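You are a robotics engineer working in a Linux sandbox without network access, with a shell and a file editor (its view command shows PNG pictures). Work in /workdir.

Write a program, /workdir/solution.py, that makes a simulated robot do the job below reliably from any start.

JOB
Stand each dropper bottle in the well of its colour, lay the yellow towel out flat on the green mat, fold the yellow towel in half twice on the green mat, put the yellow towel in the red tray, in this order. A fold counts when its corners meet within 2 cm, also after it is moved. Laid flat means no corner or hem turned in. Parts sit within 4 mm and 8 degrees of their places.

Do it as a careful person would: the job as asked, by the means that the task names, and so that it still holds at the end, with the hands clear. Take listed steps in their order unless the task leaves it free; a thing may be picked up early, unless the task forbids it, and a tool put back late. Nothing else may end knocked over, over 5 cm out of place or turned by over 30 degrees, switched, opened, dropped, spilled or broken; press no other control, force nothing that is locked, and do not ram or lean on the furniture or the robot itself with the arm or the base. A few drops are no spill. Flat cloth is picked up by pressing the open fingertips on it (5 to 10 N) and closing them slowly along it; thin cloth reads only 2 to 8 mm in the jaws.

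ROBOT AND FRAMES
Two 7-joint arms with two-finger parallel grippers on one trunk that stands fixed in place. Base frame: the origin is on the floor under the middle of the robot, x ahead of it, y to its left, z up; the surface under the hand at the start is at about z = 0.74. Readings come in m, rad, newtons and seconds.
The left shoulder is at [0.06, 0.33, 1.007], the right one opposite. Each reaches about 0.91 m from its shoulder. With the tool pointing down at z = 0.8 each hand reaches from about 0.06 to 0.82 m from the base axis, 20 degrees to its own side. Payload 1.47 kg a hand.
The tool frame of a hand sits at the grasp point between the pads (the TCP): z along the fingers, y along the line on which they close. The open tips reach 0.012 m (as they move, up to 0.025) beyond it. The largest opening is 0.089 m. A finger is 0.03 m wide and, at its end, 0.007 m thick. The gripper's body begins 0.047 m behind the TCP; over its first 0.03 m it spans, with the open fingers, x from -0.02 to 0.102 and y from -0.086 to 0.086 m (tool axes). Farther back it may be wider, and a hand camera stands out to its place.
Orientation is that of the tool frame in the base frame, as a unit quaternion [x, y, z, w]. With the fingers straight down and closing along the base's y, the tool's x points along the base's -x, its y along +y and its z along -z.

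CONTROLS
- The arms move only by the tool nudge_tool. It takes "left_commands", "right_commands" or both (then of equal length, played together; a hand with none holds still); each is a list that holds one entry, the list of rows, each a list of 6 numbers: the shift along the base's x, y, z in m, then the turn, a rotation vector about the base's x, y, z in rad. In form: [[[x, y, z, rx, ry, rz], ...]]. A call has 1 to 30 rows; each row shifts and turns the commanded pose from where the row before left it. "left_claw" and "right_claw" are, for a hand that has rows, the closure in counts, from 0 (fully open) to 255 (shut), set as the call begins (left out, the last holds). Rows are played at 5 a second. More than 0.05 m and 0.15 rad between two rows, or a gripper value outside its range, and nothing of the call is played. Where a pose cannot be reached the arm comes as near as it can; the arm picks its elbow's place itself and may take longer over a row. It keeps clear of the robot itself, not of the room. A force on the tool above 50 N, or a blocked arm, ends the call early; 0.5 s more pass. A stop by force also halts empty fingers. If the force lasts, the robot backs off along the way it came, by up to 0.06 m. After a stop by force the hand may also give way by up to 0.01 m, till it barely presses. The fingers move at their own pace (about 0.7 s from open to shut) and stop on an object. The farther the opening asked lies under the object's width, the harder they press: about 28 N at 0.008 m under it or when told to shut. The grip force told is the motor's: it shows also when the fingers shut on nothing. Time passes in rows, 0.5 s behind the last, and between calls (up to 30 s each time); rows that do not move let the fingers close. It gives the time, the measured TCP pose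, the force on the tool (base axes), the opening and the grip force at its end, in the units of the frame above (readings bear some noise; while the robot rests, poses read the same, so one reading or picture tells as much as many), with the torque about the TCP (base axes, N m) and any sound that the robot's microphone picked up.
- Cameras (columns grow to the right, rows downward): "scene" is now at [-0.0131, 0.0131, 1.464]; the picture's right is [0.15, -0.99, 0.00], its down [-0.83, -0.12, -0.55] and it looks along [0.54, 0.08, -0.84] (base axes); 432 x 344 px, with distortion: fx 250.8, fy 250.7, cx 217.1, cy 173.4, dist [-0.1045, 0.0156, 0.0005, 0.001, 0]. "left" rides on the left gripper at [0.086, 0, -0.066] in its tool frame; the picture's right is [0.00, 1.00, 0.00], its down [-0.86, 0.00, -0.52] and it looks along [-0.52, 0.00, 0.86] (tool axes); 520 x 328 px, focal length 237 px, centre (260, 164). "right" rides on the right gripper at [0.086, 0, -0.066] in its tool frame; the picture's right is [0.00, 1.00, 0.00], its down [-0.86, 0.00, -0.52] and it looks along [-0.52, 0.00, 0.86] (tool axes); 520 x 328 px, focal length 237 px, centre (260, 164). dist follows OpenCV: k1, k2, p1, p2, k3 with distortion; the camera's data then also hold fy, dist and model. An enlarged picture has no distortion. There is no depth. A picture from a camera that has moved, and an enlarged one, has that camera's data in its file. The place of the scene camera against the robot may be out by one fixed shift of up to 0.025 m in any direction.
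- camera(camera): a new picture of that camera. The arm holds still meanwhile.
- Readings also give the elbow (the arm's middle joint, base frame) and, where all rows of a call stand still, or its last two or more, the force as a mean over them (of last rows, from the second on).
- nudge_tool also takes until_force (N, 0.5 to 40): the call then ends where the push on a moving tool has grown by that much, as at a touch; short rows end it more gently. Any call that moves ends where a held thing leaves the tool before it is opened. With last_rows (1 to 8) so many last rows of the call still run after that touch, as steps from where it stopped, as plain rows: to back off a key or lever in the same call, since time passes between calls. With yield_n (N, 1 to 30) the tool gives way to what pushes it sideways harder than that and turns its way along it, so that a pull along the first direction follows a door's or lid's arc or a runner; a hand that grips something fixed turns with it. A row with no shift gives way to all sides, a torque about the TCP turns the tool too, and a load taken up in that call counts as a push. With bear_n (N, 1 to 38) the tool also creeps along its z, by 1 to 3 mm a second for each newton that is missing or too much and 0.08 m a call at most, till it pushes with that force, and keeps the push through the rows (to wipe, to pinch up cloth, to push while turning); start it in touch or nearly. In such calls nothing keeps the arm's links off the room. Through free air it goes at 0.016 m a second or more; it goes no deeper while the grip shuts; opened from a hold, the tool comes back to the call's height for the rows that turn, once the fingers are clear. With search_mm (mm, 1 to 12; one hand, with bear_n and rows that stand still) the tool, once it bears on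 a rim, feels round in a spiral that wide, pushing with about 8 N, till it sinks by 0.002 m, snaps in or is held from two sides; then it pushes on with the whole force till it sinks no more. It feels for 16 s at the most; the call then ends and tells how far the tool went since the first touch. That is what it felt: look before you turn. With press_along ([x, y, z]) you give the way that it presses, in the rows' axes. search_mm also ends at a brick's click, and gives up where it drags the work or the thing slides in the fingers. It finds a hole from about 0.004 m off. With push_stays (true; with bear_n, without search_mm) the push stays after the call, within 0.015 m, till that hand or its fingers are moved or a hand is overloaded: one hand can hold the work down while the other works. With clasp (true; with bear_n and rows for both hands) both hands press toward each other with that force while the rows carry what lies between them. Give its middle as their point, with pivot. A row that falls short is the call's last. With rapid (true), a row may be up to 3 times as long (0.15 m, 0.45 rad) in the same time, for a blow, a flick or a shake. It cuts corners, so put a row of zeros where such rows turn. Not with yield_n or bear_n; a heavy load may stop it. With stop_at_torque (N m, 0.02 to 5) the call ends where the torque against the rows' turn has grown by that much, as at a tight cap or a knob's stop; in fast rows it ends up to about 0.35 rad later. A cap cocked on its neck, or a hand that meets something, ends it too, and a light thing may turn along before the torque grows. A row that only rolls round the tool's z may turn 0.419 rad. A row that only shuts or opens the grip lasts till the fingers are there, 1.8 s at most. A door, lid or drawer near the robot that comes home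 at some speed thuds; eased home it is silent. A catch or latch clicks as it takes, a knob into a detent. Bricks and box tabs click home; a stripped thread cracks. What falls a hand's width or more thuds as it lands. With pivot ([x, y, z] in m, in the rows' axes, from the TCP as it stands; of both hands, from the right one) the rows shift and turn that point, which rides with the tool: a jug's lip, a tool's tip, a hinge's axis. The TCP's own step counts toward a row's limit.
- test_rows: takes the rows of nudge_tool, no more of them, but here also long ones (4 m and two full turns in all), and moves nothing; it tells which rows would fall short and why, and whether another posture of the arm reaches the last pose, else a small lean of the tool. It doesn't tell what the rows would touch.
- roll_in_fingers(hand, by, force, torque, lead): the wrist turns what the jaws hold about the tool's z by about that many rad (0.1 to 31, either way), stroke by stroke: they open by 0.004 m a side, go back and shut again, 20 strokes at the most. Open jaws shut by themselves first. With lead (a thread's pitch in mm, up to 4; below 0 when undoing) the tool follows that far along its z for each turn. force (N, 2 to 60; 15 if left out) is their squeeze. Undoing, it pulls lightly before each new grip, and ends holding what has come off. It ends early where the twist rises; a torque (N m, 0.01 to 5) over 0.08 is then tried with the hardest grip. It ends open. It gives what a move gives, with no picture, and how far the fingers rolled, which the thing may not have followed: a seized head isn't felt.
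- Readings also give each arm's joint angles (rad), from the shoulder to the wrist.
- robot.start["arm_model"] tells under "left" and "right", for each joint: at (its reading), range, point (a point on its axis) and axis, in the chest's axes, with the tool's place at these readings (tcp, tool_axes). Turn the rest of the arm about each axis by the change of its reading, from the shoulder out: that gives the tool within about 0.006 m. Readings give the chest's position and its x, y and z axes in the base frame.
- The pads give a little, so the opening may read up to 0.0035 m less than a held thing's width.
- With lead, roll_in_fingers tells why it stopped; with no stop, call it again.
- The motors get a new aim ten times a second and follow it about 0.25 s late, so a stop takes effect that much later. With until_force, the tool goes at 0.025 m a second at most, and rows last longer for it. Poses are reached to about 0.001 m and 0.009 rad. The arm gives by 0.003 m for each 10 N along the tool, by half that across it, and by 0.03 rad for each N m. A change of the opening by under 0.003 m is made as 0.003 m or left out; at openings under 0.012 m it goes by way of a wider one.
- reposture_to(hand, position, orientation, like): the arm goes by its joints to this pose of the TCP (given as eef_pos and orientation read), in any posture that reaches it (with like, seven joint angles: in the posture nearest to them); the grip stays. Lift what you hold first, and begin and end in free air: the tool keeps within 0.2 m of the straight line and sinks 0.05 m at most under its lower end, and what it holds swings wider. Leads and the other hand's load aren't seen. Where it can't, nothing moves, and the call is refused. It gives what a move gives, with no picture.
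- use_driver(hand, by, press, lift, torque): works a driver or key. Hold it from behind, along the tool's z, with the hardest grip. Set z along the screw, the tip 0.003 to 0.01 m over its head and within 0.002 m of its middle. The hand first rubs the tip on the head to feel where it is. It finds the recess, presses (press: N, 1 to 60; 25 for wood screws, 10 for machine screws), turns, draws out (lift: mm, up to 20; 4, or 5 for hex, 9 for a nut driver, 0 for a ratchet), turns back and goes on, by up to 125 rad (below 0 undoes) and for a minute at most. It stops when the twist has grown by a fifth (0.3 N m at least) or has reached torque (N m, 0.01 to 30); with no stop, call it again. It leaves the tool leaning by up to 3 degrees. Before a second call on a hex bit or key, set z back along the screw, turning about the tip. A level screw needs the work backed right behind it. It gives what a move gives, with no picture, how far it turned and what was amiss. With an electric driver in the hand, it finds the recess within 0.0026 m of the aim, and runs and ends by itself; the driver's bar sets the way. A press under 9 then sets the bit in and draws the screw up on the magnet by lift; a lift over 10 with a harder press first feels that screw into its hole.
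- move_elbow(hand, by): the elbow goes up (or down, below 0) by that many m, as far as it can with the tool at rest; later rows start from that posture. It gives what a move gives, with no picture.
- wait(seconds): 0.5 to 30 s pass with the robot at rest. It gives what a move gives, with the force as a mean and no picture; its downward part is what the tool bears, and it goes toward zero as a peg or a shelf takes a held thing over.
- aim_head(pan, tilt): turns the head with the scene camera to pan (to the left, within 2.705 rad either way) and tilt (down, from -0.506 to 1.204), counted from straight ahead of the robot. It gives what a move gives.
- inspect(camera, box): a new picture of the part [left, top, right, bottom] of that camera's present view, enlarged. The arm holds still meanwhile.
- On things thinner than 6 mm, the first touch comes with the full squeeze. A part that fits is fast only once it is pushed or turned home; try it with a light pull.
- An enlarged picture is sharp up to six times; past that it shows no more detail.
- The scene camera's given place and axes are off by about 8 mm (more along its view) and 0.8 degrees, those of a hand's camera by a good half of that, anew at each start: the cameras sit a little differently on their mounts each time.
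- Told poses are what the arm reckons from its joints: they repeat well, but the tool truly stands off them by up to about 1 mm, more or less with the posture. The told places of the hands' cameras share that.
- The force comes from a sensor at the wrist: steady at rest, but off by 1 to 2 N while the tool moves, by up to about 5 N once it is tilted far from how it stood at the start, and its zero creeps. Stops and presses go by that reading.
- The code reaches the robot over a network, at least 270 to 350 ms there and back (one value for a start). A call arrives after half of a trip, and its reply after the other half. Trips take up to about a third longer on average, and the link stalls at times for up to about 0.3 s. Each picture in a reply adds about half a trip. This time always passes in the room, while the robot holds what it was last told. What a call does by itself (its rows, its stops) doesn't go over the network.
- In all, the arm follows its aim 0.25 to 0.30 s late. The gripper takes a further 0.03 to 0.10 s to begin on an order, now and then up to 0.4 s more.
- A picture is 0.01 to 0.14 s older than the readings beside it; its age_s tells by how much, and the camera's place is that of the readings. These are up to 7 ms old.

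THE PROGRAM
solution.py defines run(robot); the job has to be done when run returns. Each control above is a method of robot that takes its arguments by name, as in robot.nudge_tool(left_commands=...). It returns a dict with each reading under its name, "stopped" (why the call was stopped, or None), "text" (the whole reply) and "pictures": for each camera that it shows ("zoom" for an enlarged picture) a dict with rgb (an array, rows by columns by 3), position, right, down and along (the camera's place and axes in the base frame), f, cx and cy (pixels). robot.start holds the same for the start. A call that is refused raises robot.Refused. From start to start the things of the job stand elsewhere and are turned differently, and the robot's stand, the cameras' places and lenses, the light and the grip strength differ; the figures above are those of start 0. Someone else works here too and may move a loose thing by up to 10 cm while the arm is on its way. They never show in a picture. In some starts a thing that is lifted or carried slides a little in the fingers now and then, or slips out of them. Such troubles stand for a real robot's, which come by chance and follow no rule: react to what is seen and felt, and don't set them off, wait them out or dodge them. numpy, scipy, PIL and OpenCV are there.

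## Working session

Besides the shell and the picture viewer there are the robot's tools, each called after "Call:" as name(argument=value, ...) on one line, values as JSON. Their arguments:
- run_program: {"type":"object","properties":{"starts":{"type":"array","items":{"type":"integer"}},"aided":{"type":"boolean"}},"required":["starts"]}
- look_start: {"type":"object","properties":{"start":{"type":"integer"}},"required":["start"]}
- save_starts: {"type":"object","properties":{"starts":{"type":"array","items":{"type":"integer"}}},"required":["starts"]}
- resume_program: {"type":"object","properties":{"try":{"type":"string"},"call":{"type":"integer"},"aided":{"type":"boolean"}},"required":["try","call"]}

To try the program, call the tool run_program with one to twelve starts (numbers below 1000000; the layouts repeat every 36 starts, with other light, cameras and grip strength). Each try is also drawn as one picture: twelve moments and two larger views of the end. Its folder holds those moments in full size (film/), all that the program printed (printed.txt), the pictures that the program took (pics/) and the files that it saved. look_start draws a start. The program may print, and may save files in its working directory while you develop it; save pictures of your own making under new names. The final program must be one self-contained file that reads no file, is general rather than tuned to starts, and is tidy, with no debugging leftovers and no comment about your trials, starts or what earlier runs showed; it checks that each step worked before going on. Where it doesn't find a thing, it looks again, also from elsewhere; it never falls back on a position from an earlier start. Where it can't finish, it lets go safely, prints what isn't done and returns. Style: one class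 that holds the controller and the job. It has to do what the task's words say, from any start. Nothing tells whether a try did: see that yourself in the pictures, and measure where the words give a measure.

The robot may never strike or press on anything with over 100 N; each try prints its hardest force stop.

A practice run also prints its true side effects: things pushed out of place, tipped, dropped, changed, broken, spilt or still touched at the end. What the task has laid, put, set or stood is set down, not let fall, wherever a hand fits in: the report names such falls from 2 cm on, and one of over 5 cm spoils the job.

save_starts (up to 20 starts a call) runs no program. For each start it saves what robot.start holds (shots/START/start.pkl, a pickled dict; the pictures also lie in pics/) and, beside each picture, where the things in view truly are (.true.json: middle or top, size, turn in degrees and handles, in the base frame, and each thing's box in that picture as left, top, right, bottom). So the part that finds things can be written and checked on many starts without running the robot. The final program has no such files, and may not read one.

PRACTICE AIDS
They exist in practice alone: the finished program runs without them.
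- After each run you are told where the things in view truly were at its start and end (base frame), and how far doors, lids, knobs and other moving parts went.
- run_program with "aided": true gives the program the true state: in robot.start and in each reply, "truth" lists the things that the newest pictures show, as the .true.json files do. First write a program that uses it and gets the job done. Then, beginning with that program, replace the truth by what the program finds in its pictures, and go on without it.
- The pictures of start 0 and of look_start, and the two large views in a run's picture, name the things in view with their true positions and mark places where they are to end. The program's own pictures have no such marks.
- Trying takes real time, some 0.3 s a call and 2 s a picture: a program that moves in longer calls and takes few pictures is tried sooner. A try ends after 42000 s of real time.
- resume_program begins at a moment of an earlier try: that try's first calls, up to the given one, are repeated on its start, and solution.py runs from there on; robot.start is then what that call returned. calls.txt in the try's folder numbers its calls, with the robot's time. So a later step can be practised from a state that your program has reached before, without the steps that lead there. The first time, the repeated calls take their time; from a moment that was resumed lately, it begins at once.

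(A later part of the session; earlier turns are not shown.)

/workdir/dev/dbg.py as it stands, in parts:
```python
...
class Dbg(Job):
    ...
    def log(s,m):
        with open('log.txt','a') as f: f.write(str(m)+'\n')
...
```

```bash
cd /workdir; cat src/head.py src/core.py
```

```text
"""Racks the dropper bottles, then spreads the towel, folds it twice and puts it in the tray."""
from itertools import combinations, product

import cv2
import numpy as np
from scipy import ndimage
from scipy.optimize import least_squares, linear_sum_assignment, minimize
from scipy.spatial.transform import Rotation

STEPS = ('standing the bottles in their wells', 'laying the towel flat', 'the first fold', 'the second fold',
         'putting the towel in the tray')
HANDS = ('left', 'right')
SIDE = {'left': 1.0, 'right': -1.0}
UP = np.array([0.0, 0.0, 1.0])
DOWN = [0.0, 0.0, -1.0]
RED, GREEN, BLUE = range(3)
POSE_SCALE = np.array([1, 1, 1, 0.3, 0.3, 0.3])  # weighs turns against shifts
JAW_SPAN = 0.089
UPRIGHT_REACH = 0.715                        # from the shoulder, of a tool that points straight down at the table
CAMERA_AT = np.array([0.086, 0.0, -0.066])  # in the tool frame
SIGHT = 0.32                                # tool tilt at which its camera has a clear view straight down
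# Balls that enclose a hand: x, y, z in the tool frame, and radius.
HAND_BALLS = np.array([
    [0, 0, -0.02, 0.022], [0, 0.035, -0.06, 0.022], [0, -0.035, -0.06, 0.022],
    [0, 0.025, -0.1, 0.036], [0, -0.025, -0.1, 0.036], [0, 0, -0.15, 0.045],
    [-0.05, 0, -0.11, 0.028], [0.086, 0, -0.068, 0.022], [0.06, 0, -0.1, 0.015]])
# The middles of the wells' rings, from the middle of the stand's foot, lowest row first.
WELLS = np.array([(x, y, z) for x, z, count in ((-0.046, 0.0238, 3), (0.0, 0.0397, 4), (0.046, 0.0556, 4))
                  for y in 0.042 * (np.arange(count) - (count - 1) / 2)])
RING_RADIUS = 0.0189
WELL_DEPTH = 0.016
STAND_HALF = np.array([0.069, 0.085])
STAND_HEIGHT = 0.12                          # with its bottles
# Offsets at which a bottle feels for its well, one after the other.
PROBES = np.array([(0, 0)] + [(radius * np.cos(angle), radius * np.sin(angle)) for radius in (0.0022, 0.004)
                              for angle in np.radians([0, 180, 60, -60, 120, -120])])
# A bottle's outline (foot, both flanks, top): height, radius, and angle round its axis from the seen side.
BOTTLE_OUTLINE = np.array([
    [(0.0, 0.0125, angle) for angle in np.linspace(-1.1, 1.1, 6)],
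    *([(height, 0.0125, side) for height in (0.002, 0.007, 0.012, 0.038, 0.042, 0.046)] for side in (-1.57, 1.57)),
    [(height, radius, side * angle) for side in (-1, 1)
     for height, radius, angle in ((0.046, 0.0125, 2.0), (0.063, 0.0086, 1.7), (0.064, 0.0086, 2.3))]])
BOTTLE_FLANKS = np.array([(height, 0.0125, side) for height in np.linspace(0.012, 0.046, 8) for side in (-1.57, 1.57)])
BOTTLE_TOP = np.array([(height, radius, angle) for height, radius, count in ((0.064, 0.0086, 24), (0.077, 0.003, 10))
                       for angle in np.arange(count) * 2 * np.pi / count])
BOTTLE_PROFILE = np.r_[BOTTLE_FLANKS, BOTTLE_OUTLINE[0], [(height, radius, side) for side in (-1.57, 1.57) for height, radius
                                                          in ((0.055, 0.0086), (0.062, 0.0086), (0.07, 0.0034), (0.075, 0.003))]]
BOTTLE_HEIGHT = 0.077
BOTTLE_RADIUS = 0.0125
CAP_FOOT = 0.054                             # height on a bottle at which the finger tips grip its cap
CAP_OPENING = 0.032
TOWEL_SIDE = 0.3
CORNER_ANGLES = np.radians([135, 45, -45, -135])  # near left, far left, far right, near right
PINCH = 0.05                                 # opening for a pinch of cloth
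PINCH_INSET = 0.039                          # of a pinch's middle from the hem
CREASE_PINCH = 0.043
TWO_LAYERS = 0.0034                          # the jaws read more than this on a ridge of doubled cloth
TRAY_SIDE = 0.216
TRAY_HEIGHT = 0.028


class Job:
    """The controller of the two arms, and the job done with it."""

    def __init__(self, robot):
        self.robot = robot
        self.state = robot.start
        self.model = {hand: self.read_model(hand) for hand in HANDS}
        self.mount = {hand: np.eye(4) for hand in HANDS}
        self.lens = {hand: self.read_lens(hand) for hand in HANDS}
        self.table_z = 0.74
        self.mat_z = 0.742
        self.wall_y = self.model['left']['point'][0, 1] + 0.16  # taken as near until it is seen
        self.front_x = 0.0
        self.boxes = {}                                          # to keep clear of: centre, yaw, half sides, height
        self.clutter = 0.12                                      # height of what else may stand on the table
        self.wood = None
        self.mat = self.mat_size = self.mat_yaw = None
        self.stand = self.stand_yaw = self.well_colours = None
        self.feet = {}                                           # of the standing bottles, by their wells
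        self.fallen = {}                                         # foot and axis of the lying ones
        self.refuted = []                                        # places that proved empty
        self.bias = np.zeros(2)                                  # where wells are felt to be, from where they are seen
        self.racked = []
        self.held = None                                         # the held bottle's foot, in the tool frame
        self.tray = self.tray_yaw = None
        self.used = []                                           # places at which the towel has just been held
        self.trailing = 0                                        # the way along x in which it has just been laid
        self.done = 0                                            # steps of the job
        self.spine = None                                        # the side on which its last crease lies

    # ------------------------------------------------------------------ poses

    @staticmethod
    def frame(place, yaw=0.0, tilt=0.0):
        """Tool pointing down, its camera side towards yaw, its fingers tilted that way."""
        pose = np.eye(4)
        pose[:3, :3] = Rotation.from_euler('ZYX', [yaw, -tilt, np.pi]).as_matrix()
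        pose[:3, 3] = place
        return pose

    @staticmethod
    def moved(pose, shift=(0, 0, 0), turn=(0, 0, 0), to=None):
        """The pose shifted (or put at a place) and turned about the base's axes."""
        new = pose.copy()
        new[:3, :3] = Rotation.from_rotvec(turn).as_matrix() @ pose[:3, :3]
        new[:3, 3] = (pose[:3, 3] if to is None else np.asarray(to)) + shift
        return new

    @staticmethod
    def step(a, b):
        """Shift and rotation vector from pose(s) a to pose(s) b."""
        turn = Rotation.from_matrix(b[..., :3, :3] @ np.swapaxes(a[..., :3, :3], -1, -2))
        return np.concatenate([b[..., :3, 3] - a[..., :3, 3], turn.as_rotvec()], -1)

    @staticmethod
    def unit(vector):
        return vector / (np.linalg.norm(vector, axis=-1, keepdims=True) + 1e-12)

    @staticmethod
    def heading(vector):
        return np.arctan2(vector[1], vector[0])

    @staticmethod
    def towards(angle):
        return np.array([np.cos(angle), np.sin(angle)])

    @staticmethod
    def wrapped(angle):
        return (angle + np.pi) % (2 * np.pi) - np.pi

    def beyond(self, points, centre, yaw, half):
        """How far points lie outside a level rectangle, along each of its two axes."""
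        axes = np.array([self.towards(yaw), self.towards(yaw + np.pi / 2)])
        return np.abs((points[..., :2] - centre[:2]) @ axes.T) - half

    @staticmethod
    def tip_reach(opening):
        """How far the finger tips stand beyond the TCP."""
        return 0.025 - 0.013 * (opening / JAW_SPAN) ** 3

    def pose(self, hand):
        pose = np.eye(4)
        pose[:3, :3] = Rotation.from_quat(self.state[hand + '_orientation']).as_matrix()
        pose[:3, 3] = self.state[hand + '_eef_pos']
        return pose

    def joints(self, hand):
        return np.array(self.state[hand + '_joint angles'])

    def width(self, hand):
        return self.state[hand + '_width']

    def force(self, hand):
        return np.array(self.state[hand + '_ft_force'])

    # ------------------------------------------------------------- kinematics

    def read_model(self, hand):
        start = self.robot.start
        model = {key: np.array(value, float) for key, value in start['arm_model'][hand].items()}
        model['point'] += start['chest position']
        model['tcp'] += start['chest position']
        model['axis'] = self.unit(model['axis'])
        model['tool_axes'] = Rotation.from_matrix(model['tool_axes'].T).as_matrix()
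        return model

    def forward(self, hand, q):
        """Joint points, joint axes and tool poses for a stack of postures."""
        model = self.model[hand]
        turn, shift = np.tile(np.eye(3), (len(q), 1, 1)), np.zeros((len(q), 3))
        points, axes = np.zeros((2, len(q), 7, 3))
        for j in range(7):
            points[:, j] = turn @ model['point'][j] + shift
            axes[:, j] = turn @ model['axis'][j]
            spin = Rotation.from_rotvec(axes[:, j] * (q[:, [j]] - model['at'][j])).as_matrix()
            turn = spin @ turn
            shift = np.einsum('nij,nj->ni', spin, shift - points[:, j]) + points[:, j]
        tool = np.tile(np.eye(4), (len(q), 1, 1))
        tool[:, :3, :3] = turn @ model['tool_axes']
        tool[:, :3, 3] = turn @ model['tcp'] + shift
        return points, axes, tool

    @staticmethod
    def slopes(points, axes, tool):
        """How the tool's pose changes with each joint."""
        return np.concatenate([np.cross(axes, tool[:, None, :3, 3] - points), axes], 2) * POSE_SCALE

    def agility(self, hand, q):
        """How far postures are from those in which the tool cannot move every way."""
        slope = self.slopes(*self.forward(hand, q.reshape(-1, 7)))
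        return np.sqrt(np.abs(np.linalg.eigvalsh(slope.transpose(0, 2, 1) @ slope)[:, 0])).reshape(q.shape[:-1])

    def inverse(self, hand, q, poses, swivel=None, rounds=3):
        """Postures near q for the poses, and the misses. Swivel swings the elbow inwards."""
        low, high = self.model[hand]['range'].T
        for _ in range(rounds):
            points, axes, tool = self.forward(hand, q)
            error = self.step(tool, poses) * POSE_SCALE
            miss = np.linalg.norm(error, axis=1)
            slope = self.slopes(points, axes, tool)
            if swivel is not None:
                line = self.unit(points[:, 4] - points[:, 0])
                inward = self.unit(np.cross(line, UP)) * SIDE[hand]
                upward = np.cross(inward, line) * SIDE[hand]
                a, b = (((points[:, 3] - points[:, 0]) * v).sum(1, keepdims=True) for v in (inward, upward))
                across = (inward * b - upward * a) / (a * a + b * b)
                swing = (np.cross(axes, points[:, [3]] - points) * across[:, None]).sum(2, keepdims=True)
                swing[:, 3:] = 0
                slope = np.concatenate([slope, 0.1 * swing], 2)
                error = np.c_[error, 0.1 * (swivel - np.arctan2(a, b)[:, 0])]
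            normal = slope.transpose(0, 2, 1) @ slope + 1e-4 * np.eye(error.shape[1])
            change = (slope @ np.linalg.solve(normal, error[..., None]))[..., 0]
            change *= np.minimum(1, 0.4 / (np.abs(change).max(1, keepdims=True) + 1e-9))
            q = np.clip(q + change, low, high)
        return q, miss

    def follow(self, hand, q, paths, parts=6):
        """The postures an arm runs through along straight paths, and its worst miss."""
        trail, worst = [q], np.zeros(len(q))
        for k in range(paths.shape[1] - 1):
            step = self.step(paths[:, k], paths[:, k + 1])
            for share in np.arange(1, parts + 1) / parts:
                poses = paths[:, k].copy()
                poses[:, :3, 3] += share * step[:, :3]
                poses[:, :3, :3] = Rotation.from_rotvec(share * step[:, 3:]).as_matrix() @ poses[:, :3, :3]
                q, miss = self.inverse(hand, q, poses, rounds=4)
                worst = np.maximum(worst, miss)
                trail.append(q)
        return np.stack(trail, 1), worst

    def balls(self, hand, q):
        """Balls (x, y, z, radius) around an arm: base to forearm, wrist, then hand."""
        points, axes, tool = self.forward(hand, q.reshape(-1, 7))
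        shoulder, elbow, wrist, flange = (points[:, j] for j in (0, 3, 4, 6))
        hub, bulge, back, cheek = (SIDE[hand] * axes[:, j] for j in (1, 3, 4, 5))
        arm = [(shoulder - 0.2 * UP, 0.065), (shoulder - 0.1 * UP, 0.065), (shoulder, 0.065),
               (shoulder + 0.055 * hub, 0.06), ((shoulder + elbow) / 2, 0.06), (elbow, 0.06),
               (elbow + 0.08 * bulge, 0.062), (wrist + 0.27 * back + 0.055 * bulge, 0.062),
               (wrist + 0.17 * back, 0.055), (wrist + 0.08 * back + 0.04 * cheek, 0.045),
               (wrist + 0.055 * cheek, 0.05), (wrist, 0.05), (flange - 0.11 * tool[:, :3, 2], 0.045),
               (flange - 0.04 * tool[:, :3, 2], 0.045)]
        arm += [(tool[:, :3, :3] @ ball[:3] + tool[:, :3, 3], ball[3]) for ball in HAND_BALLS]
        balls = np.stack([np.c_[centre, np.full(len(centre), radius)] for centre, radius in arm], 1)
        return balls.reshape(q.shape[:-1] + balls.shape[1:])

    @staticmethod
    def gap(a, b):
        """The least distance between two sets of balls."""
        a, b = a[..., :, None, :], b[..., None, :, :]
        return (np.linalg.norm(a[..., :3] - b[..., :3], axis=-1) - a[..., 3] - b[..., 3]).min((-1, -2))

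    def arm_room(self, left, right):
        """The least room between the two arms; elbows and forearms need more than hands."""
        return min(self.gap(left, right).min(), self.gap(left[..., 4:10, :], right[..., 4:10, :]).min() / 2 - 0.003)

    @staticmethod
    def squeeze(room, least, easy):
        """A cost that is zero with easy room, one with the least, and prohibitive below."""
        return np.clip((easy - room) / (easy - least), 0, None) ** 2 + 100 * (room < least)

    def strain(self, hand, q, balls):
        """The cost of postures for being near joint limits, the room or the robot itself."""
        low, high = self.model[hand]['range'].T
        centres, radii = balls[..., :3], balls[..., 3]
        cost = self.squeeze(np.minimum(q - low, high - q).min(-1), 0.15, 0.75)
        cost += self.squeeze(q[..., 3], 0.6, 0.9)
        cost += self.squeeze(self.gap(balls[..., :5, :], balls[..., 9:, :]), 0.005, 0.04)
        mast = np.linalg.norm(centres[..., :2] - [-0.04, 0], axis=-1) - radii - 0.05
        cost += self.squeeze(mast.min(-1), 0.0, 0.03)
        cost += self.squeeze((centres[..., 4:, 2] - radii[..., 4:]).min(-1) - self.table_z, 0.003, 0.01)
        cost += self.squeeze(self.wall_y - (centres[..., 1] + radii).max(-1), 0.004, 0.035)
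        cost += self.squeeze(self.elbow_room(balls), 0.012, 0.08)
        for *rectangle, height in self.boxes.values():
            outside = np.concatenate([self.beyond(centres, *rectangle), centres[..., 2:] - self.table_z - height], -1)
            cost += self.squeeze((np.linalg.norm(np.maximum(outside, 0), axis=-1) - radii).min(-1), 0.002, 0.015)
        return cost

    def elbow_room(self, balls):
        """How far an elbow stays from the wall; it swings unforeseeably once over the shoulder."""
        limit = min(self.wall_y, self.model['left']['point'][0, 1] + 0.17)
        return limit - (balls[..., 5:9, 1] + balls[..., 5:9, 3]).max(-1)

    def in_reach(self, hand, pose):
        """The pose, its tool tipped away from the shoulder as far as the reach demands."""
        shoulder = self.model[hand]['point'][0]
        axis = self.unit(np.cross(pose[:3, 3] - shoulder, UP))
        for angle in np.arange(0, 1.4, 0.05):
            tipped = self.moved(pose, turn=axis * angle)
            along = tipped[:3, 2]
            span = tipped[:3, 3] - 0.247 * along - shoulder
            if np.hypot(span @ along, np.linalg.norm(np.cross(span, along)) - 0.076) < 0.615:
                break
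        return tipped

    # --------------------------------------------------------------- planning

    def rate(self, hand, paths, costs):
        """Rates each path from several postures; the first of each is the one rows lead to."""
        paths, now = np.array(paths), self.joints(hand)
        count = len(paths)
        lead = np.stack([np.tile(self.pose(hand), (count, 1, 1)), paths[:, 0]], 1)
        by_rows, miss = self.follow(hand, np.tile(now, (count, 1)), lead, parts=10)
        entries, misses = [by_rows], [miss]
        swivels = (-0.3, 0.0, 0.35, 0.7, 1.05) if hand == 'left' else (-0.4, 0.0, 0.5)
        for swivel, bend in product(swivels, (-1, 1)):
            seed = np.array([1.4 * bend * np.sign(swivel), 0.6 * bend, -1.4 * bend * np.sign(swivel), 1.9, 0, 1.3, 0])
            q, miss = self.inverse(hand, np.tile(seed, (count, 1)), paths[:, 0], swivel, rounds=18)
            entries.append(now + np.linspace(0, 1, 11)[:, None] * (q - now)[:, None])
            misses.append(miss)
        entry, miss = np.concatenate(entries), np.concatenate(misses)
        index = np.tile(np.arange(count), len(entries))
        by_joints = np.arange(len(index)) >= count
        keep = miss < 0.002
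        entry, index, by_joints = entry[keep], index[keep], by_joints[keep]
        if not len(index):
            return []
        trail, miss = self.follow(hand, entry[:, -1], paths[index])
        balls, entry_balls = self.balls(hand, trail), self.balls(hand, entry)
        on_entry = self.strain(hand, entry, entry_balls)
        heights = entry_balls[:, :, -len(HAND_BALLS), 2] - self.table_z - 0.045
        ends = heights[:, [0, -1]].min(1)
        sags = heights.min(1) < np.clip(self.clutter + 0.015, ends - 0.045, ends - 0.01)
        stiff = np.minimum(self.agility(hand, trail).min(1), self.agility(hand, entry[:, 1:]).min(1) + by_joints)
        cost = (np.asarray(costs)[index] + self.strain(hand, trail, balls).max(1) + 100 * (miss > 0.002)
                + 0.3 * np.maximum(on_entry.max(1) - on_entry[:, 0], 0) + 30 * sags + 2 * self.squeeze(stiff, 0.018, 0.045)
                + 0.15 * by_joints + 0.02 * np.abs(entry[:, -1] - now).sum(1))
        return [dict(index=index[k], path=paths[index[k]], posture=entry[k, -1], by_joints=by_joints[k],
                     cost=cost[k], balls=balls[k], entry=entry_balls[k]) for k in np.argsort(cost)[:60]]

    def plan(self, choices):
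        """Picks for each hand one of its (paths, costs), clear of the other arm; None if none is."""
        rated = {hand: [option for option in self.rate(hand, *choices[hand]) if option['cost'] < 25]
                 for hand in choices}
        now = {hand: self.balls(hand, self.joints(hand)[None]) for hand in HANDS}
        tightest = min(0.004, self.arm_room(*now.values()) - 0.003)
        best, least = None, 25.0
        for options in product(*rated.values()):
            plan = dict(zip(rated, options))
            cost = sum(option['cost'] for option in options)
            if cost >= least:
                continue
            left, right = (plan.get(hand) or dict(entry=now[hand], balls=now[hand]) for hand in HANDS)
            cost += self.squeeze(self.arm_room(left['balls'], right['balls']), 0.004, 0.04)
            if cost >= least:
                continue
            left_first = min(self.arm_room(left['entry'], right['entry'][:1]), self.arm_room(left['entry'][-1:], right['entry']))
            right_first = min(self.arm_room(left['entry'][:1], right['entry']), self.arm_room(left['entry'], right['entry'][-1:]))
            cost += 0.3 * self.squeeze(max(left_first, right_first), tightest, 0.04)
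            if cost < least:
                order = HANDS if left_first > right_first else HANDS[::-1]
                best, least = {hand: plan[hand] for hand in order if hand in plan}, cost
        return best

    def enter(self, plan, opening=None):
        """Brings the hands to the first poses of a plan, in the planned postures."""
        for hand, option in plan.items():
            first = option['path'][0]
            if option['by_joints']:
                self.reposture(hand, first, option['posture'])
            if not self.move({hand: [first]}, opening=opening):
                return False
        return True

    def travel(self, hand, poses, costs=None, opening=None):
        """Takes a free hand to the easiest of the poses."""
        plan = self.plan({hand: ([[pose] for pose in poses], costs or [0.0] * len(poses))})
        return plan is not None and self.enter(plan, opening)

    # ----------------------------------------------------------------- motion

    def call(self, control, **arguments):
        reply = getattr(self.robot, control)(**arguments)
        if 'left_eef_pos' in reply:
            self.state = reply
        return reply

    def reposture(self, hand, pose, posture):
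        try:
            self.call('reposture_to', hand=hand, position=pose[:3, 3].tolist(), like=posture.tolist(),
                      orientation=Rotation.from_matrix(pose[:3, :3]).as_quat().tolist())
        except self.robot.Refused:
            return False
        return not self.state['stopped']

    def play(self, rows, opening=None, **options):
        """Plays rows for one or both hands; False if a call was cut short."""
        for first in range(0, len(next(iter(rows.values()))), 30):
            arguments = dict(options)
            for hand in rows:
                arguments[hand + '_commands'] = [np.asarray(rows[hand][first:first + 30], float).tolist()]
                if opening is not None:
                    arguments[hand + '_claw'] = int(np.clip(round(255 * (1 - opening / JAW_SPAN)), 0, 255))
            reply = self.call('nudge_tool', **arguments)
            if reply['stopped'] or 'out of reach' in reply['text']:
                return False
        return True

    def shun_wall(self, path):
        """Swings the left elbow inwards first where a path would take it close to the wall."""
        pose, posture, steps = self.pose('left'), self.joints('left')[None], []
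        while len(steps) < 14:
            trail, _ = self.follow('left', posture, np.array([[pose, *path]]))
            if self.elbow_room(self.balls('left', trail)).min() > (0.025 if steps else 0.005):
                for posture in steps if pose[2, 3] < self.table_z + 0.22 else steps[-1:]:
                    self.reposture('left', pose, posture)
                return
            posture = self.inverse('left', self.inverse('left', posture, pose[None], 1.2, rounds=1)[0], pose[None])[0]
            steps.append(posture[0])

    def move(self, paths, speed=0.24, settle=0, **options):
        """Moves the hands together in straight lines through their poses."""
        if ('left' in paths and not self.holds_bottle()
                and max(self.pose('left')[2, 3], paths['left'][-1][2, 3]) > self.table_z + 0.1):
            self.shun_wall(paths['left'])
        steps = {hand: self.step(np.array([self.pose(hand), *path[:-1]]), np.array(path))
                 for hand, path in paths.items()}
        stack = np.array(list(steps.values()))
        counts = np.maximum(np.linalg.norm(stack[..., :3], axis=-1) / (0.2 * speed),
                            np.linalg.norm(stack[..., 3:], axis=-1) / 0.14).max(0)
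        counts = np.maximum(np.ceil(counts), 1).astype(int)
        rows = {hand: np.r_[np.repeat(step / counts[:, None], counts, 0), np.zeros((settle, 6))]
                for hand, step in steps.items()}
        return self.play(rows, **options)

    def leave(self, paths, speed=0.1):
        """Moves hands away from what they have let go of, also where its leaving ends a call."""
        for k in range(len(next(iter(paths.values())))):
            leg = {hand: path[k:k + 1] for hand, path in paths.items()}
            if not self.move(leg, speed) and 'left the tool' in self.state['text']:
                self.move(leg, speed)

    def shift(self, hands, by, **options):
        return self.move({hand: [self.moved(self.pose(hand), by)] for hand in hands}, **options)

    def stay(self, hands, rows=1, **options):
        return self.play({hand: np.zeros((rows, 6)) for hand in hands}, **options)

    def park(self, hand):
        """Lifts a free hand and takes it to its own side, out of the other's way."""
        self.rise([hand])
        place = np.array([0.33, 0.3 if hand == 'left' else -0.4, 1.08])
        if np.linalg.norm(self.pose(hand)[:3, 3] - place) > 0.02:
            self.travel(hand, [self.frame(place, yaw) for yaw in (0.0, -0.6, 0.6)], [0.0, 0.1, 0.1])

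    def rise(self, hands, height=0.2):
        low = [hand for hand in hands if self.pose(hand)[2, 3] < self.table_z + height - 0.01]
        if low:
            tops = {hand: self.moved(self.pose(hand), to=[*self.pose(hand)[:2, 3], self.table_z + height])
                    for hand in low}
            self.move({hand: [self.in_reach(hand, top)] for hand, top in tops.items()})

    def unfold_arms(self):
        """Swings the left elbow away from the wall, then turns both hands' cameras outwards."""
        self.shun_wall([self.moved(self.pose('left'), [0, 0.02, 0])])
        self.park('right')
        self.park('left')
```

```bash
cd /workdir; cat > dev/lg.sh <<'E'
#!/bin/bash
# compact log: lg.sh RUN k...
r=$1; shift
for k in "$@"; do echo "== $k"; grep -v '^   (\|^   plan' /workdir/runs/${r}_start$k/log.txt | awk '/DONE/{print;exit}{print}' | sed -E 's/^\[([0-9]+) t=[0-9]+ r=[0-9]+\]/\1/; s/seen area/see/; s/ F\[[^]]*\]//g; s/, /,/g; s/pinch True calls [0-9]+/p/; s/ top [0-9.]+//; s/stray /s/; s/blunt /b/' | cut -c1-${W:-150}; done
E
chmod +x dev/lg.sh; dev/lg.sh 028 17 18 22 24
```

```text
== 17
31 survey True [0.659,0.023] 0.473 -0.226
35 tray True [0.842,-0.308] [0.844,-0.307,0.744]
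38 see 0.0192 at [-0.107,-0.307] [178,115,155,78] s31.3 b2.32 | open 0.22 gaps [67,74,91,92,92,131]
39 SPREAD c83 d20 apart 0.179 way 1.0
49   p {'l': 0.0099,'r': 0.0109}
71 see 0.0255 at [-0.113,-0.041] [67,283,55,280] s86.0 b2.70 | open 0.3 gaps [90,156,158,215,218,291]
72 SPREAD c42 b3 apart 0.214 way -1.0
80   p {'l': 0.0048,'r': 0.0037}
102 see 0.0567 at [-0.034,-0.007] [217,222,289,222] s24.9 b1.97 | open 0.64 gaps [152,194,242,291,297,310]
103 SPREAD d70 a2 apart 0.223 way 1.0
111   p {'l': 0.0041,'r': 0.0024}
133 see 0.0564 at [-0.001,0.014] [248,227,271,211] s19.6 b2.21 | open 0.63 gaps [137,205,243,269,271,338]
134 SPREAD c19 b3 apart 0.225 way -1.0
142   p {'l': 0.0024,'r': 0.0024}
164 see 0.0604 at [-0.044,-0.029] [278,230,251,209] s15.0 b2.34 | open 0.68 gaps [215,219,251,257,303,363]
165 SPREAD d14 a1 apart 0.212 way 1.0
172   p {'l': 0.0065,'r': 0.0024}
195 see 0.0684 at [-0.04,0.01] [208,257,277,247] s29.7 b3.01 | open 0.76 gaps [192,244,265,278,301,382]
202 SLIDE True [0.06,0.0]
207 see 0.0751 at [0.001,0.009] [262,260,277,258] s17.4 b2.79 | open 0.84 gaps [241,248,276,278,341,394]
214 SLIDE True [-0.06,0.0]
219 see 0.0791 at [-0.051,0.008] [261,280,278,268] s19.1 b2.71 | open 0.89 gaps [240,269,279,285,353,403]
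220 SPREAD c4 b12 apart 0.266 way -1.0
230   p {'l': 0.0031,'r': 0.0048}
251 see 0.0651 at [-0.052,-0.002] [206,279,239,289] s13.8 b2.29 | open 0.73 gaps [206,237,262,289,353,353]
252 SPREAD d1 a1 apart 0.289 way 1.0
259   p {'l': 0.0027,'r': 0.0027}
281 see 0.0763 at [-0.046,-0.0] [213,293,290,285] s8.9 b1.96 | open 0.86 gaps [214,285,293,294,366,398]
289 SLIDE True [0.06,0.0]
294 see 0.0870 at [-0.005,0.003] [279,295,287,294] s7.8 b2.08 | open 0.98 gaps [276,288,296,296,405,411]
301 SLIDE True [-0.06,0.0]
308 see 0.0864 at [-0.057,-0.002] [284,289,289,290] s8.0 b1.99 | open 0.97 gaps [285,290,291,291,407,412]
309 SPREAD c4 b4 apart 0.289 way -1.0
317   p {'l': 0.0031,'r': 0.0024}
339 see 0.0831 at [-0.016,-0.018] [282,278,292,296] s22.4 b1.92 | open 0.94 gaps [278,284,294,295,407,407]
347 SLIDE True [-0.06,0.0]
354 see 0.0872 at [-0.063,-0.016] [287,291,292,295] s4.9 b1.93 OPEN | open 0.98 gaps [288,293,295,296,412,417]
362 SLIDE True [0.064,0.015]
367 see 0.0884 at [0.001,-0.004] [292,293,291,294] s5.0 b1.98 OPEN FLAT | open 1.0 gaps [293,293,294,296,413,419]
368 FOLD1
376   p {'l': 0.0041,'r': 0.0037}
383   laid True
389 see 0.0444 at [-0.047,0.001] [142,299,143,300] s6.7 b1.89 HALF | open 0.5 gaps [4,5,293,296,298,301]
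390 FOLD2
399   p {'r': 0.0044}
404   ridge True calls 3 | l [0.622,0.025,0.798] w0.0041 | r [0.495,0.024,0.814] w0.0041
411   laid True
418 see 0.0231 at [-0.089,-0.034] [143,150,150,151] s3.0 b1.91 QUART | open 0.26 gaps [3,5,8,17,18,20]
427 STOW
429 tray True [0.843,-0.308] [0.844,-0.307,0.744]
429   lean 0.54 way -90
445 see 0.0232 at [0.187,-0.33] [150,149,143,142] s8.8 b2.04 QUART STOWED | open 0.26 gaps [5,5,6,10,10,13]
445 HALT
== 18
31 survey True [0.711,0.024] 0.472 -0.225
35 tray True [0.896,-0.296] [0.896,-0.296,0.744]
38 see 0.0177 at [-0.107,-0.298] [170,84,161,98] s26.0 b2.91 | open 0.21 gaps [57,99,103,106,121,124]
39 SPREAD d2 a2 apart 0.097 way 1.0
45   p {'l': 0.008,'r': 0.0067}
46   give up | l [0.555,-0.243,0.843] w0.0048 | r [0.566,-0.333,0.847] w0.0
53   spread FAILED | l [0.706,0.141,0.94] w0.0496 | r [0.33,-0.399,1.11] w0.05
57 see 0.0166 at [0.024,0.058] [56,190,96,144] s43.4 b2.39 | open 0.18 gaps [14,31,44,105,108,111]
58 SPREAD d1 a31 apart 0.141 way 1.0
66   p {'l': 0.0063,'r': 0.008}
87 see 0.0448 at [-0.043,-0.007] [158,170,244,237] s33.1 b2.97 | open 0.51 gaps [34,189,196,243,283,314]
89 SPREAD a28 b1 apart 0.285 way -1.0
95   p {'l': 0.0036,'r': 0.0032}
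116 see 0.0424 at [-0.055,-0.022] [146,325,244,145] s32.2 b3.09 | open 0.48 gaps [54,235,266,267,288,326]
117 SPREAD c2 b1 apart 0.266 way 1.0
123   p {'l': 0.0063,'r': 0.0027}
144 see 0.0586 at [-0.023,-0.016] [217,269,247,270] s34.0 b1.93 | open 0.66 gaps [219,236,272,274,348,363]
145 SPREAD b2 a14 apart 0.247 way 1.0
152   p {'l': 0.0023,'r': 0.0023}
175 see 0.0739 at [-0.025,-0.0] [289,280,243,269] s11.8 b1.81 | open 0.83 gaps [247,256,282,291,353,404]
184 SLIDE True [0.06,0.0]
191 see 0.0841 at [0.017,-0.007] [294,285,291,280] s14.7 b1.81 | open 0.94 gaps [282,286,293,295,404,414]
199 SLIDE True [-0.06,0.0]
204 see 0.0873 at [-0.038,-0.005] [294,289,293,290] s3.9 b1.87 OPEN | open 0.99 gaps [292,293,293,295,412,417]
212 SLIDE True [0.038,0.005]
217 see 0.0878 at [0.003,0.0] [296,294,293,289] s3.3 b1.82 OPEN FLAT | open 0.99 gaps [291,294,296,297,414,419]
218 FOLD1
226   p {'l': 0.0027,'r': 0.0027}
233   laid True
239 see 0.0447 at [-0.046,0.0] [148,296,147,296] s3.9 b1.76 HALF | open 0.5 gaps [3,4,295,296,297,298]
240 FOLD2
248   p {'r': 0.004}
253   ridge True calls 3 | l [0.678,0.024,0.8] w0.0048 | r [0.545,0.019,0.813] w0.004
260   laid True
267 see 0.0233 at [-0.086,-0.031] [147,151,148,149] s3.2 b1.89 QUART | open 0.26 gaps [5,5,7,12,12,15]
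277 STOW
279 tray True [0.896,-0.296] [0.896,-0.296,0.744]
279   lean 0.74 way -82
296 see 0.0236 at [0.188,-0.317] [148,147,145,143] s12.5 b2.01 | open 0.27 gaps [4,5,8,21,21,23]
297 TRAIL False
297 TRAIL False
297 TRAIL False
297 TRAIL False
297 FETCH
297 TRAIL False
302 see 0.0237 at [0.189,-0.317] [149,148,144,143] s13.0 b2.00 | open 0.27 gaps [4,5,8,21,21,23]
304 TRAIL False
304 TRAIL False
304 TRAIL False
304 TRAIL False
304 FETCH
304 TRAIL False
309 see 0.0237 at [0.189,-0.317] [149,147,144,143] s13.1 b2.02 | open 0.27 gaps [4,5,8,21,21,23]
310 TRAIL False
310 TRAIL False
310 TRAIL False
310 TRAIL False
310 FETCH
310 TRAIL False
315 see 0.0238 at [0.189,-0.318] [149,148,145,143] s13.1 b1.96 | open 0.27 gaps [4,5,8,21,21,23]
316 TRAIL False
316 TRAIL False
316 TRAIL False
316 TRAIL False
316 FETCH
316 TRAIL False
322 see 0.0237 at [0.189,-0.317] [149,148,144,143] s13.5 b2.00 | open 0.27 gaps [4,5,8,21,21,23]
324 TRAIL False
324 TRAIL False
324 TRAIL False
324 TRAIL False
324 FETCH
324 TRAIL False
329 see 0.0237 at [0.189,-0.318] [149,148,145,143] s13.0 b1.94 | open 0.27 gaps [4,5,8,21,21,23]
330 TRAIL False
330 TRAIL False
330 TRAIL False
330 TRAIL False
330 FETCH
330 TRAIL False
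335 see 0.0238 at [0.189,-0.317] [149,147,145,144] s13.2 b2.01 | open 0.27 gaps [4,5,8,21,21,23]
336 TRAIL False
336 TRAIL False
336 TRAIL False
336 TRAIL False
336 FETCH
336 TRAIL False
342 see 0.0237 at [0.189,-0.317] [150,147,145,143] s12.6 b1.96 | open 0.27 gaps [4,5,8,21,21,23]
344 TRAIL False
344 TRAIL False
344 TRAIL False
344 TRAIL False
344 FETCH
344 TRAIL False
349 see 0.0237 at [0.189,-0.317] [150,147,145,143] s12.6 b1.98 | open 0.27 gaps [4,5,8,21,21,23]
350 TRAIL False
350 TRAIL False
350 TRAIL False
350 TRAIL False
350 FETCH
350 TRAIL False
355 see 0.0237 at [0.189,-0.317] [150,147,145,143] s12.9 b2.05 | open 0.27 gaps [4,5,8,21,21,23]
356 TRAIL False
356 TRAIL False
356 TRAIL False
356 TRAIL False
356 FETCH
356 TRAIL False
362 see 0.0237 at [0.189,-0.317] [149,147,145,143] s13.0 b2.01 | open 0.27 gaps [4,5,8,21,21,23]
364 TRAIL False
364 TRAIL False
364 TRAIL False
364 TRAIL False
364 FETCH
364 TRAIL False
369 see 0.0237 at [0.189,-0.318] [149,147,146,143] s12.8 b2.01 | open 0.27 gaps [4,5,8,21,21,23]
370 TRAIL False
370 TRAIL False
370 TRAIL False
370 TRAIL False
370 FETCH
370 TRAIL False
375 see 0.0237 at [0.189,-0.317] [149,148,145,143] s13.0 b2.01 | open 0.27 gaps [4,5,8,21,21,23]
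376 TRAIL False
376 TRAIL False
376 TRAIL False
376 TRAIL False
376 FETCH
376 TRAIL False
382 see 0.0237 at [0.189,-0.317] [149,147,145,143] s12.9 b2.01 | open 0.27 gaps [4,5,8,21,21,23]
384 TRAIL False
384 TRAIL False
384 TRAIL False
384 TRAIL False
384 FETCH
384 TRAIL False
389 see 0.0237 at [0.189,-0.317] [150,148,145,143] s13.0 b1.95 | open 0.27 gaps [4,5,8,21,21,23]
390 TRAIL False
390 TRAIL False
390 TRAIL False
390 TRAIL False
390 FETCH
390 TRAIL False
395 see 0.0237 at [0.189,-0.317] [150,147,145,143] s12.7 b2.03 | open 0.27 gaps [4,5,8,21,21,23]
396 TRAIL False
396 TRAIL False
396 TRAIL False
396 TRAIL False
396 FETCH
396 TRAIL False
402 see 0.0237 at [0.189,-0.318] [149,149,144,143] s13.3 b1.94 | open 0.27 gaps [4,5,8,21,21,23]
404 TRAIL False
404 TRAIL False
404 TRAIL False
404 TRAIL False
404 FETCH
404 TRAIL False
409 see 0.0237 at [0.189,-0.317] [150,147,145,143] s12.6 b2.00 | open 0.27 gaps [4,5,8,21,21,23]
410 TRAIL False
410 TRAIL False
410 TRAIL False
410 TRAIL False
410 FETCH
410 TRAIL False
415 see 0.0237 at [0.189,-0.317] [149,148,144,143] s13.1 b1.97 | open 0.27 gaps [4,5,8,21,21,23]
416 TRAIL False
416 TRAIL False
416 TRAIL False
416 TRAIL False
416 TRAIL False
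416 FETCH
416 TRAIL False
422 see 0.0238 at [0.189,-0.317] [150,148,144,143] s13.2 b2.00 | open 0.27 gaps [4,5,8,21,21,23]
424 TRAIL False
424 TRAIL False
424 TRAIL False
424 TRAIL False
424 FETCH
424 TRAIL False
429 see 0.0237 at [0.189,-0.317] [150,147,145,143] s13.0 b2.00 | open 0.27 gaps [4,5,8,21,21,23]
430 TRAIL False
430 TRAIL False
430 TRAIL False
430 TRAIL False
430 FETCH
430 TRAIL False
435 see 0.0237 at [0.189,-0.317] [150,147,145,142] s12.7 b2.05 | open 0.27 gaps [4,5,8,21,21,23]
436 TRAIL False
436 TRAIL False
436 TRAIL False
436 TRAIL False
436 FETCH
436 TRAIL False
442 see 0.0237 at [0.189,-0.317] [150,148,144,142] s13.2 b2.00 | open 0.27 gaps [4,5,8,21,21,23]
444 TRAIL False
444 TRAIL False
444 TRAIL False
444 TRAIL False
444 FETCH
444 TRAIL False
449 see 0.0237 at [0.189,-0.317] [149,148,145,143] s13.1 b1.98 | open 0.27 gaps [4,5,8,21,21,23]
450 TRAIL False
450 TRAIL False
450 TRAIL False
450 TRAIL False
450 FETCH
450 TRAIL False
455 see 0.0237 at [0.189,-0.317] [149,147,145,143] s12.8 b1.95 | open 0.27 gaps [4,5,8,21,21,23]
456 TRAIL False
456 TRAIL False
456 TRAIL False
456 TRAIL False
456 FETCH
456 TRAIL False
462 see 0.0237 at [0.189,-0.317] [150,148,144,144] s12.7 b1.95 | open 0.27 gaps [4,5,8,21,21,23]
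464 TRAIL False
464 TRAIL False
464 TRAIL False
464 TRAIL False
464 FETCH
464 TRAIL False
469 see 0.0237 at [0.189,-0.317] [150,147,145,143] s13.0 b2.01 | open 0.27 gaps [4,5,8,21,21,23]
470 TRAIL False
470 TRAIL False
470 TRAIL False
470 TRAIL False
470 FETCH
470 TRAIL False
475 see 0.0237 at [0.189,-0.317] [150,147,145,143] s12.7 b2.01 | open 0.27 gaps [4,5,8,21,21,23]
476 TRAIL False
476 TRAIL False
476 TRAIL False
476 TRAIL False
476 FETCH
476 TRAIL False
482 see 0.0237 at [0.189,-0.317] [149,147,145,143] s13.0 b2.01 | open 0.27 gaps [4,5,8,21,21,23]
484 TRAIL False
484 TRAIL False
484 TRAIL False
484 TRAIL False
484 FETCH
484 TRAIL False
489 see 0.0237 at [0.189,-0.317] [149,148,144,144] s12.9 b2.00 | open 0.27 gaps [4,5,8,21,21,23]
490 TRAIL False
490 TRAIL False
490 TRAIL False
490 TRAIL False
490 FETCH
490 TRAIL False
495 see 0.0237 at [0.189,-0.317] [149,148,144,143] s13.4 b1.99 | open 0.27 gaps [4,5,8,21,21,23]
496 TRAIL False
496 TRAIL False
496 TRAIL False
496 TRAIL False
496 FETCH
496 TRAIL False
502 see 0.0237 at [0.188,-0.317] [149,148,144,143] s13.6 b2.02 | open 0.27 gaps [4,5,8,21,21,23]
504 TRAIL False
504 TRAIL False
504 TRAIL False
504 TRAIL False
504 FETCH
504 TRAIL False
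509 see 0.0237 at [0.189,-0.318] [150,147,144,144] s12.7 b2.00 | open 0.27 gaps [4,5,8,21,21,23]
510 TRAIL False
510 TRAIL False
510 TRAIL False
510 TRAIL False
510 FETCH
510 TRAIL False
515 see 0.0237 at [0.189,-0.318] [150,148,145,143] s12.9 b1.96 | open 0.27 gaps [4,5,8,21,21,23]
515 HALT
== 22
29 survey True [0.61,0.075] 0.472 -0.225
33 tray True [0.788,-0.268] [0.787,-0.269,0.744]
37 see 0.0187 at [-0.098,-0.317] [165,124,132,105] s26.3 b2.96 | open 0.22 gaps [69,73,90,103,107,125]
38 SPREAD c93 d3 apart 0.178 way 1.0
47   p {'l': 0.0076,'r': 0.0052}
69 see 0.0227 at [-0.119,-0.015] [159,158,79,220] s28.2 b1.95 | open 0.27 gaps [80,120,154,175,189,193]
71 SPREAD b2 a1 apart 0.155 way -1.0
81   p {'l': 0.0036,'r': 0.0056}
104 see 0.0228 at [0.087,-0.007] [176,204,114,155] s21.4 b3.03 | open 0.27 gaps [43,130,136,173,190,204]
105 SPREAD c90 a1 apart 0.257 way 1.0
114   p {'l': 0.0104,'r': 0.0065}
117   give up | l [0.64,0.224,1.056] w0.0 | r [0.635,-0.073,1.058] w0.0029
124   spread FAILED | l [0.331,0.3,1.11] w0.0497 | r [0.605,-0.032,0.939] w0.05
128 see 0.0222 at [0.011,-0.001] [22,198,128,249] s35.5 b3.01 | open 0.26 gaps [52,56,102,140,195,238]
129 SPREAD c7 a3 apart 0.246 way 1.0
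136   p {'l': 0.0043,'r': 0.0065}
158 see 0.0239 at [-0.092,-0.013] [45,267,77,265] s76.7 b2.73 | open 0.28 gaps [40,137,141,221,254,289]
159 SPREAD c3 a32 apart 0.295 way 1.0
168   p {'l': 0.0052,'r': 0.0068}
190 see 0.0274 at [-0.091,0.004] [32,294,41,313] s114.9 b2.45 | open 0.32 gaps [57,123,180,215,262,306]
191 SPREAD c3 a37 apart 0.317 way 1.0
198   p {'l': 0.0052,'r': 0.0124}
219 see 0.0306 at [-0.084,-0.007] [25,247,192,358] s37.0 b3.04 | open 0.36 gaps [45,184,204,221,265,358]
220 SPREAD c1 d1 apart 0.264 way -1.0
227   p {'l': 0.0032,'r': 0.0076}
248 see 0.0757 at [0.013,-0.012] [264,274,284,276] s35.7 b2.38 | open 0.86 gaps [266,274,277,278,387,387]
255 SLIDE True [-0.06,0.0]
260 see 0.0862 at [-0.029,-0.013] [288,290,285,285] s6.3 b2.17 | open 0.97 gaps [280,284,289,291,403,405]
261 SPREAD b3 a6 apart 0.285 way 1.0
268   p {'l': 0.0072,'r': 0.0023}
290 see 0.0816 at [-0.032,0.0] [291,298,285,273] s23.6 b2.05 | open 0.93 gaps [274,283,291,297,400,409]
298 SLIDE True [0.06,0.0]
306 see 0.0878 at [0.018,0.002] [292,299,293,289] s3.9 b2.01 OPEN FLAT | open 0.99 gaps [290,291,291,296,409,417]
307 FOLD1
316   p {'l': 0.0036,'r': 0.0029}
323   laid True
329 see 0.0444 at [-0.036,-0.0] [142,299,142,300] s4.6 b1.86 HALF | open 0.5 gaps [6,9,291,294,296,299]
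330 FOLD2
338   p {'r': 0.004}
343   ridge True calls 3 | l [0.58,0.076,0.801] w0.004 | r [0.457,0.072,0.815] w0.004
350   laid True
357 see 0.0237 at [-0.064,-0.053] [156,147,147,138] s10.7 b2.37 | open 0.27 gaps [3,15,16,18,19,19]
358 SPREAD a142 d195 apart 0.137 way 1.0
365   p {'l': 0.0088,'r': 0.0079}
367   give up | l [0.642,0.158,1.057] w0.0079 | r [0.642,-0.019,1.061] w0.0
373   spread FAILED | l [0.609,0.185,0.94] w0.0497 | r [0.33,-0.4,1.11] w0.05
379 see 0.0152 at [0.005,0.047] [62,147,118,131] s20.2 b2.53 | open 0.18 gaps [19,25,31,45,46,63]
380 SPREAD c27 d69 apart 0.156 way 1.0
388   p {'l': 0.0095,'r': 0.0092}
390   give up | l [0.644,0.159,1.058] w0.004 | r [0.639,-0.018,1.06] w0.0
396   spread FAILED | l [0.609,0.185,0.939] w0.0497 | r [0.33,-0.401,1.11] w0.0497
401 see 0.0169 at [0.017,0.053] [130,126,74,163] s23.4 b2.33 | open 0.2 gaps [41,57,73,89,111,130]
401 HALT
== 24
31 survey True [0.51,0.125] 0.472 -0.227
34 tray True [0.773,-0.169] [0.772,-0.169,0.744]
37 see 0.0194 at [-0.128,-0.282] [157,62,187,125] s23.7 b2.79 | open 0.23 gaps [68,111,111,127,136,156]
38 SPREAD c74 a3 apart 0.211 way -1.0
47   p {'l': 0.0052,'r': 0.0128}
70 see 0.0301 at [0.1,0.009] [147,109,217,227] s22.3 b2.75 | open 0.35 gaps [89,148,149,150,234,239]
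71 SPREAD c35 d2 apart 0.145 way 1.0
81   p {'l': 0.0048,'r': 0.008}
103 see 0.0733 at [-0.052,-0.01] [255,269,268,254] s19.2 b2.22 | open 0.84 gaps [226,267,270,273,363,368]
111 SLIDE True [0.06,0.0]
116 see 0.0805 at [-0.004,-0.008] [252,283,293,286] s22.4 b1.86 | open 0.92 gaps [249,286,287,295,392,397]
117 SPREAD b2 a1 apart 0.284 way -1.0
126   p {'l': 0.006,'r': 0.0076}
151 see 0.0762 at [0.029,-0.006] [288,279,234,292] s10.9 b2.29 | open 0.87 gaps [208,287,290,291,351,405]
159 SLIDE True [-0.06,0.0]
164 see 0.0843 at [-0.015,-0.007] [292,293,265,294] s6.8 b1.87 | open 0.95 gaps [251,292,292,294,381,415]
165 SPREAD c3 d2 apart 0.294 way 1.0
172   p {'l': 0.0024,'r': 0.0024}
195 see 0.0720 at [-0.034,-0.011] [212,293,275,283] s17.4 b1.81 | open 0.82 gaps [215,279,282,297,367,390]
204 SLIDE True [0.06,0.0]
209 see 0.0847 at [0.004,-0.005] [257,293,295,294] s9.9 b1.84 | open 0.97 gaps [259,294,297,297,397,414]
210 SPREAD b2 a2 apart 0.293 way -1.0
217   p {'l': 0.0052,'r': 0.0064}
240 see 0.0745 at [0.026,-0.002] [291,281,219,295] s17.5 b1.81 | open 0.85 gaps [222,283,293,295,369,402]
247 SLIDE True [-0.06,0.0]
252 see 0.0857 at [-0.013,-0.006] [294,290,274,295] s6.5 b1.86 | open 0.97 gaps [277,293,294,294,404,415]
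253 SPREAD c3 d2 apart 0.295 way 1.0
260   p {'l': 0.0024,'r': 0.0024}
282 see 0.0701 at [-0.038,-0.016] [221,293,260,279] s13.6 b1.80 | open 0.8 gaps [224,262,278,296,366,384]
291 SLIDE True [0.06,0.0]
296 see 0.0852 at [-0.004,-0.012] [262,294,294,294] s8.7 b1.90 | open 0.97 gaps [263,293,296,297,397,415]
297 SPREAD b2 a2 apart 0.294 way -1.0
304   p {'l': 0.0092,'r': 0.0076}
328 see 0.0704 at [0.029,0.004] [280,284,193,301] s13.8 b1.94 | open 0.81 gaps [189,281,290,294,366,378]
335 SLIDE True [-0.06,0.0]
340 see 0.0829 at [-0.006,-0.003] [293,294,258,294] s7.0 b1.87 | open 0.95 gaps [245,293,293,296,395,401]
341 SPREAD c2 d13 apart 0.294 way 1.0
349   p {'l': 0.0024,'r': 0.0024}
372 see 0.0805 at [-0.023,0.007] [293,295,250,280] s11.4 b1.87 | open 0.92 gaps [252,279,294,297,381,411]
380 SLIDE True [0.06,0.0]
387 see 0.0874 at [0.026,0.002] [292,295,287,291] s4.7 b1.86 OPEN | open 1.0 gaps [288,291,293,298,413,413]
395 SLIDE True [-0.026,-0.002]
400 see 0.0882 at [-0.001,0.001] [294,292,290,297] s3.3 b1.83 OPEN FLAT | open 1.0 gaps [292,294,296,296,415,419]
401 FOLD1
408   p {'l': 0.0028,'r': 0.0028}
415   laid True
421 see 0.0447 at [0.062,-0.001] [147,297,144,301] s3.9 b1.83 HALF | open 0.5 gaps [3,7,295,297,298,300]
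422 FOLD2
431   p {'r': 0.0032}
436   ridge True calls 3 | l [0.578,0.124,0.801] w0.004 | r [0.454,0.124,0.815] w0.0032
443   laid True
450 see 0.0234 at [0.037,-0.09] [147,147,149,149] s8.7 b2.08 QUART | open 0.28 gaps [4,14,16,18,19,19]
459 STOW
461 tray True [0.773,-0.169] [0.772,-0.169,0.744]
461   lean 0.30 way -57
477 see 0.0226 at [0.265,-0.297] [146,150,146,146] s4.6 b2.05 QUART STOWED | open 0.26 gaps [3,4,7,21,22,23]
477 HALT
```

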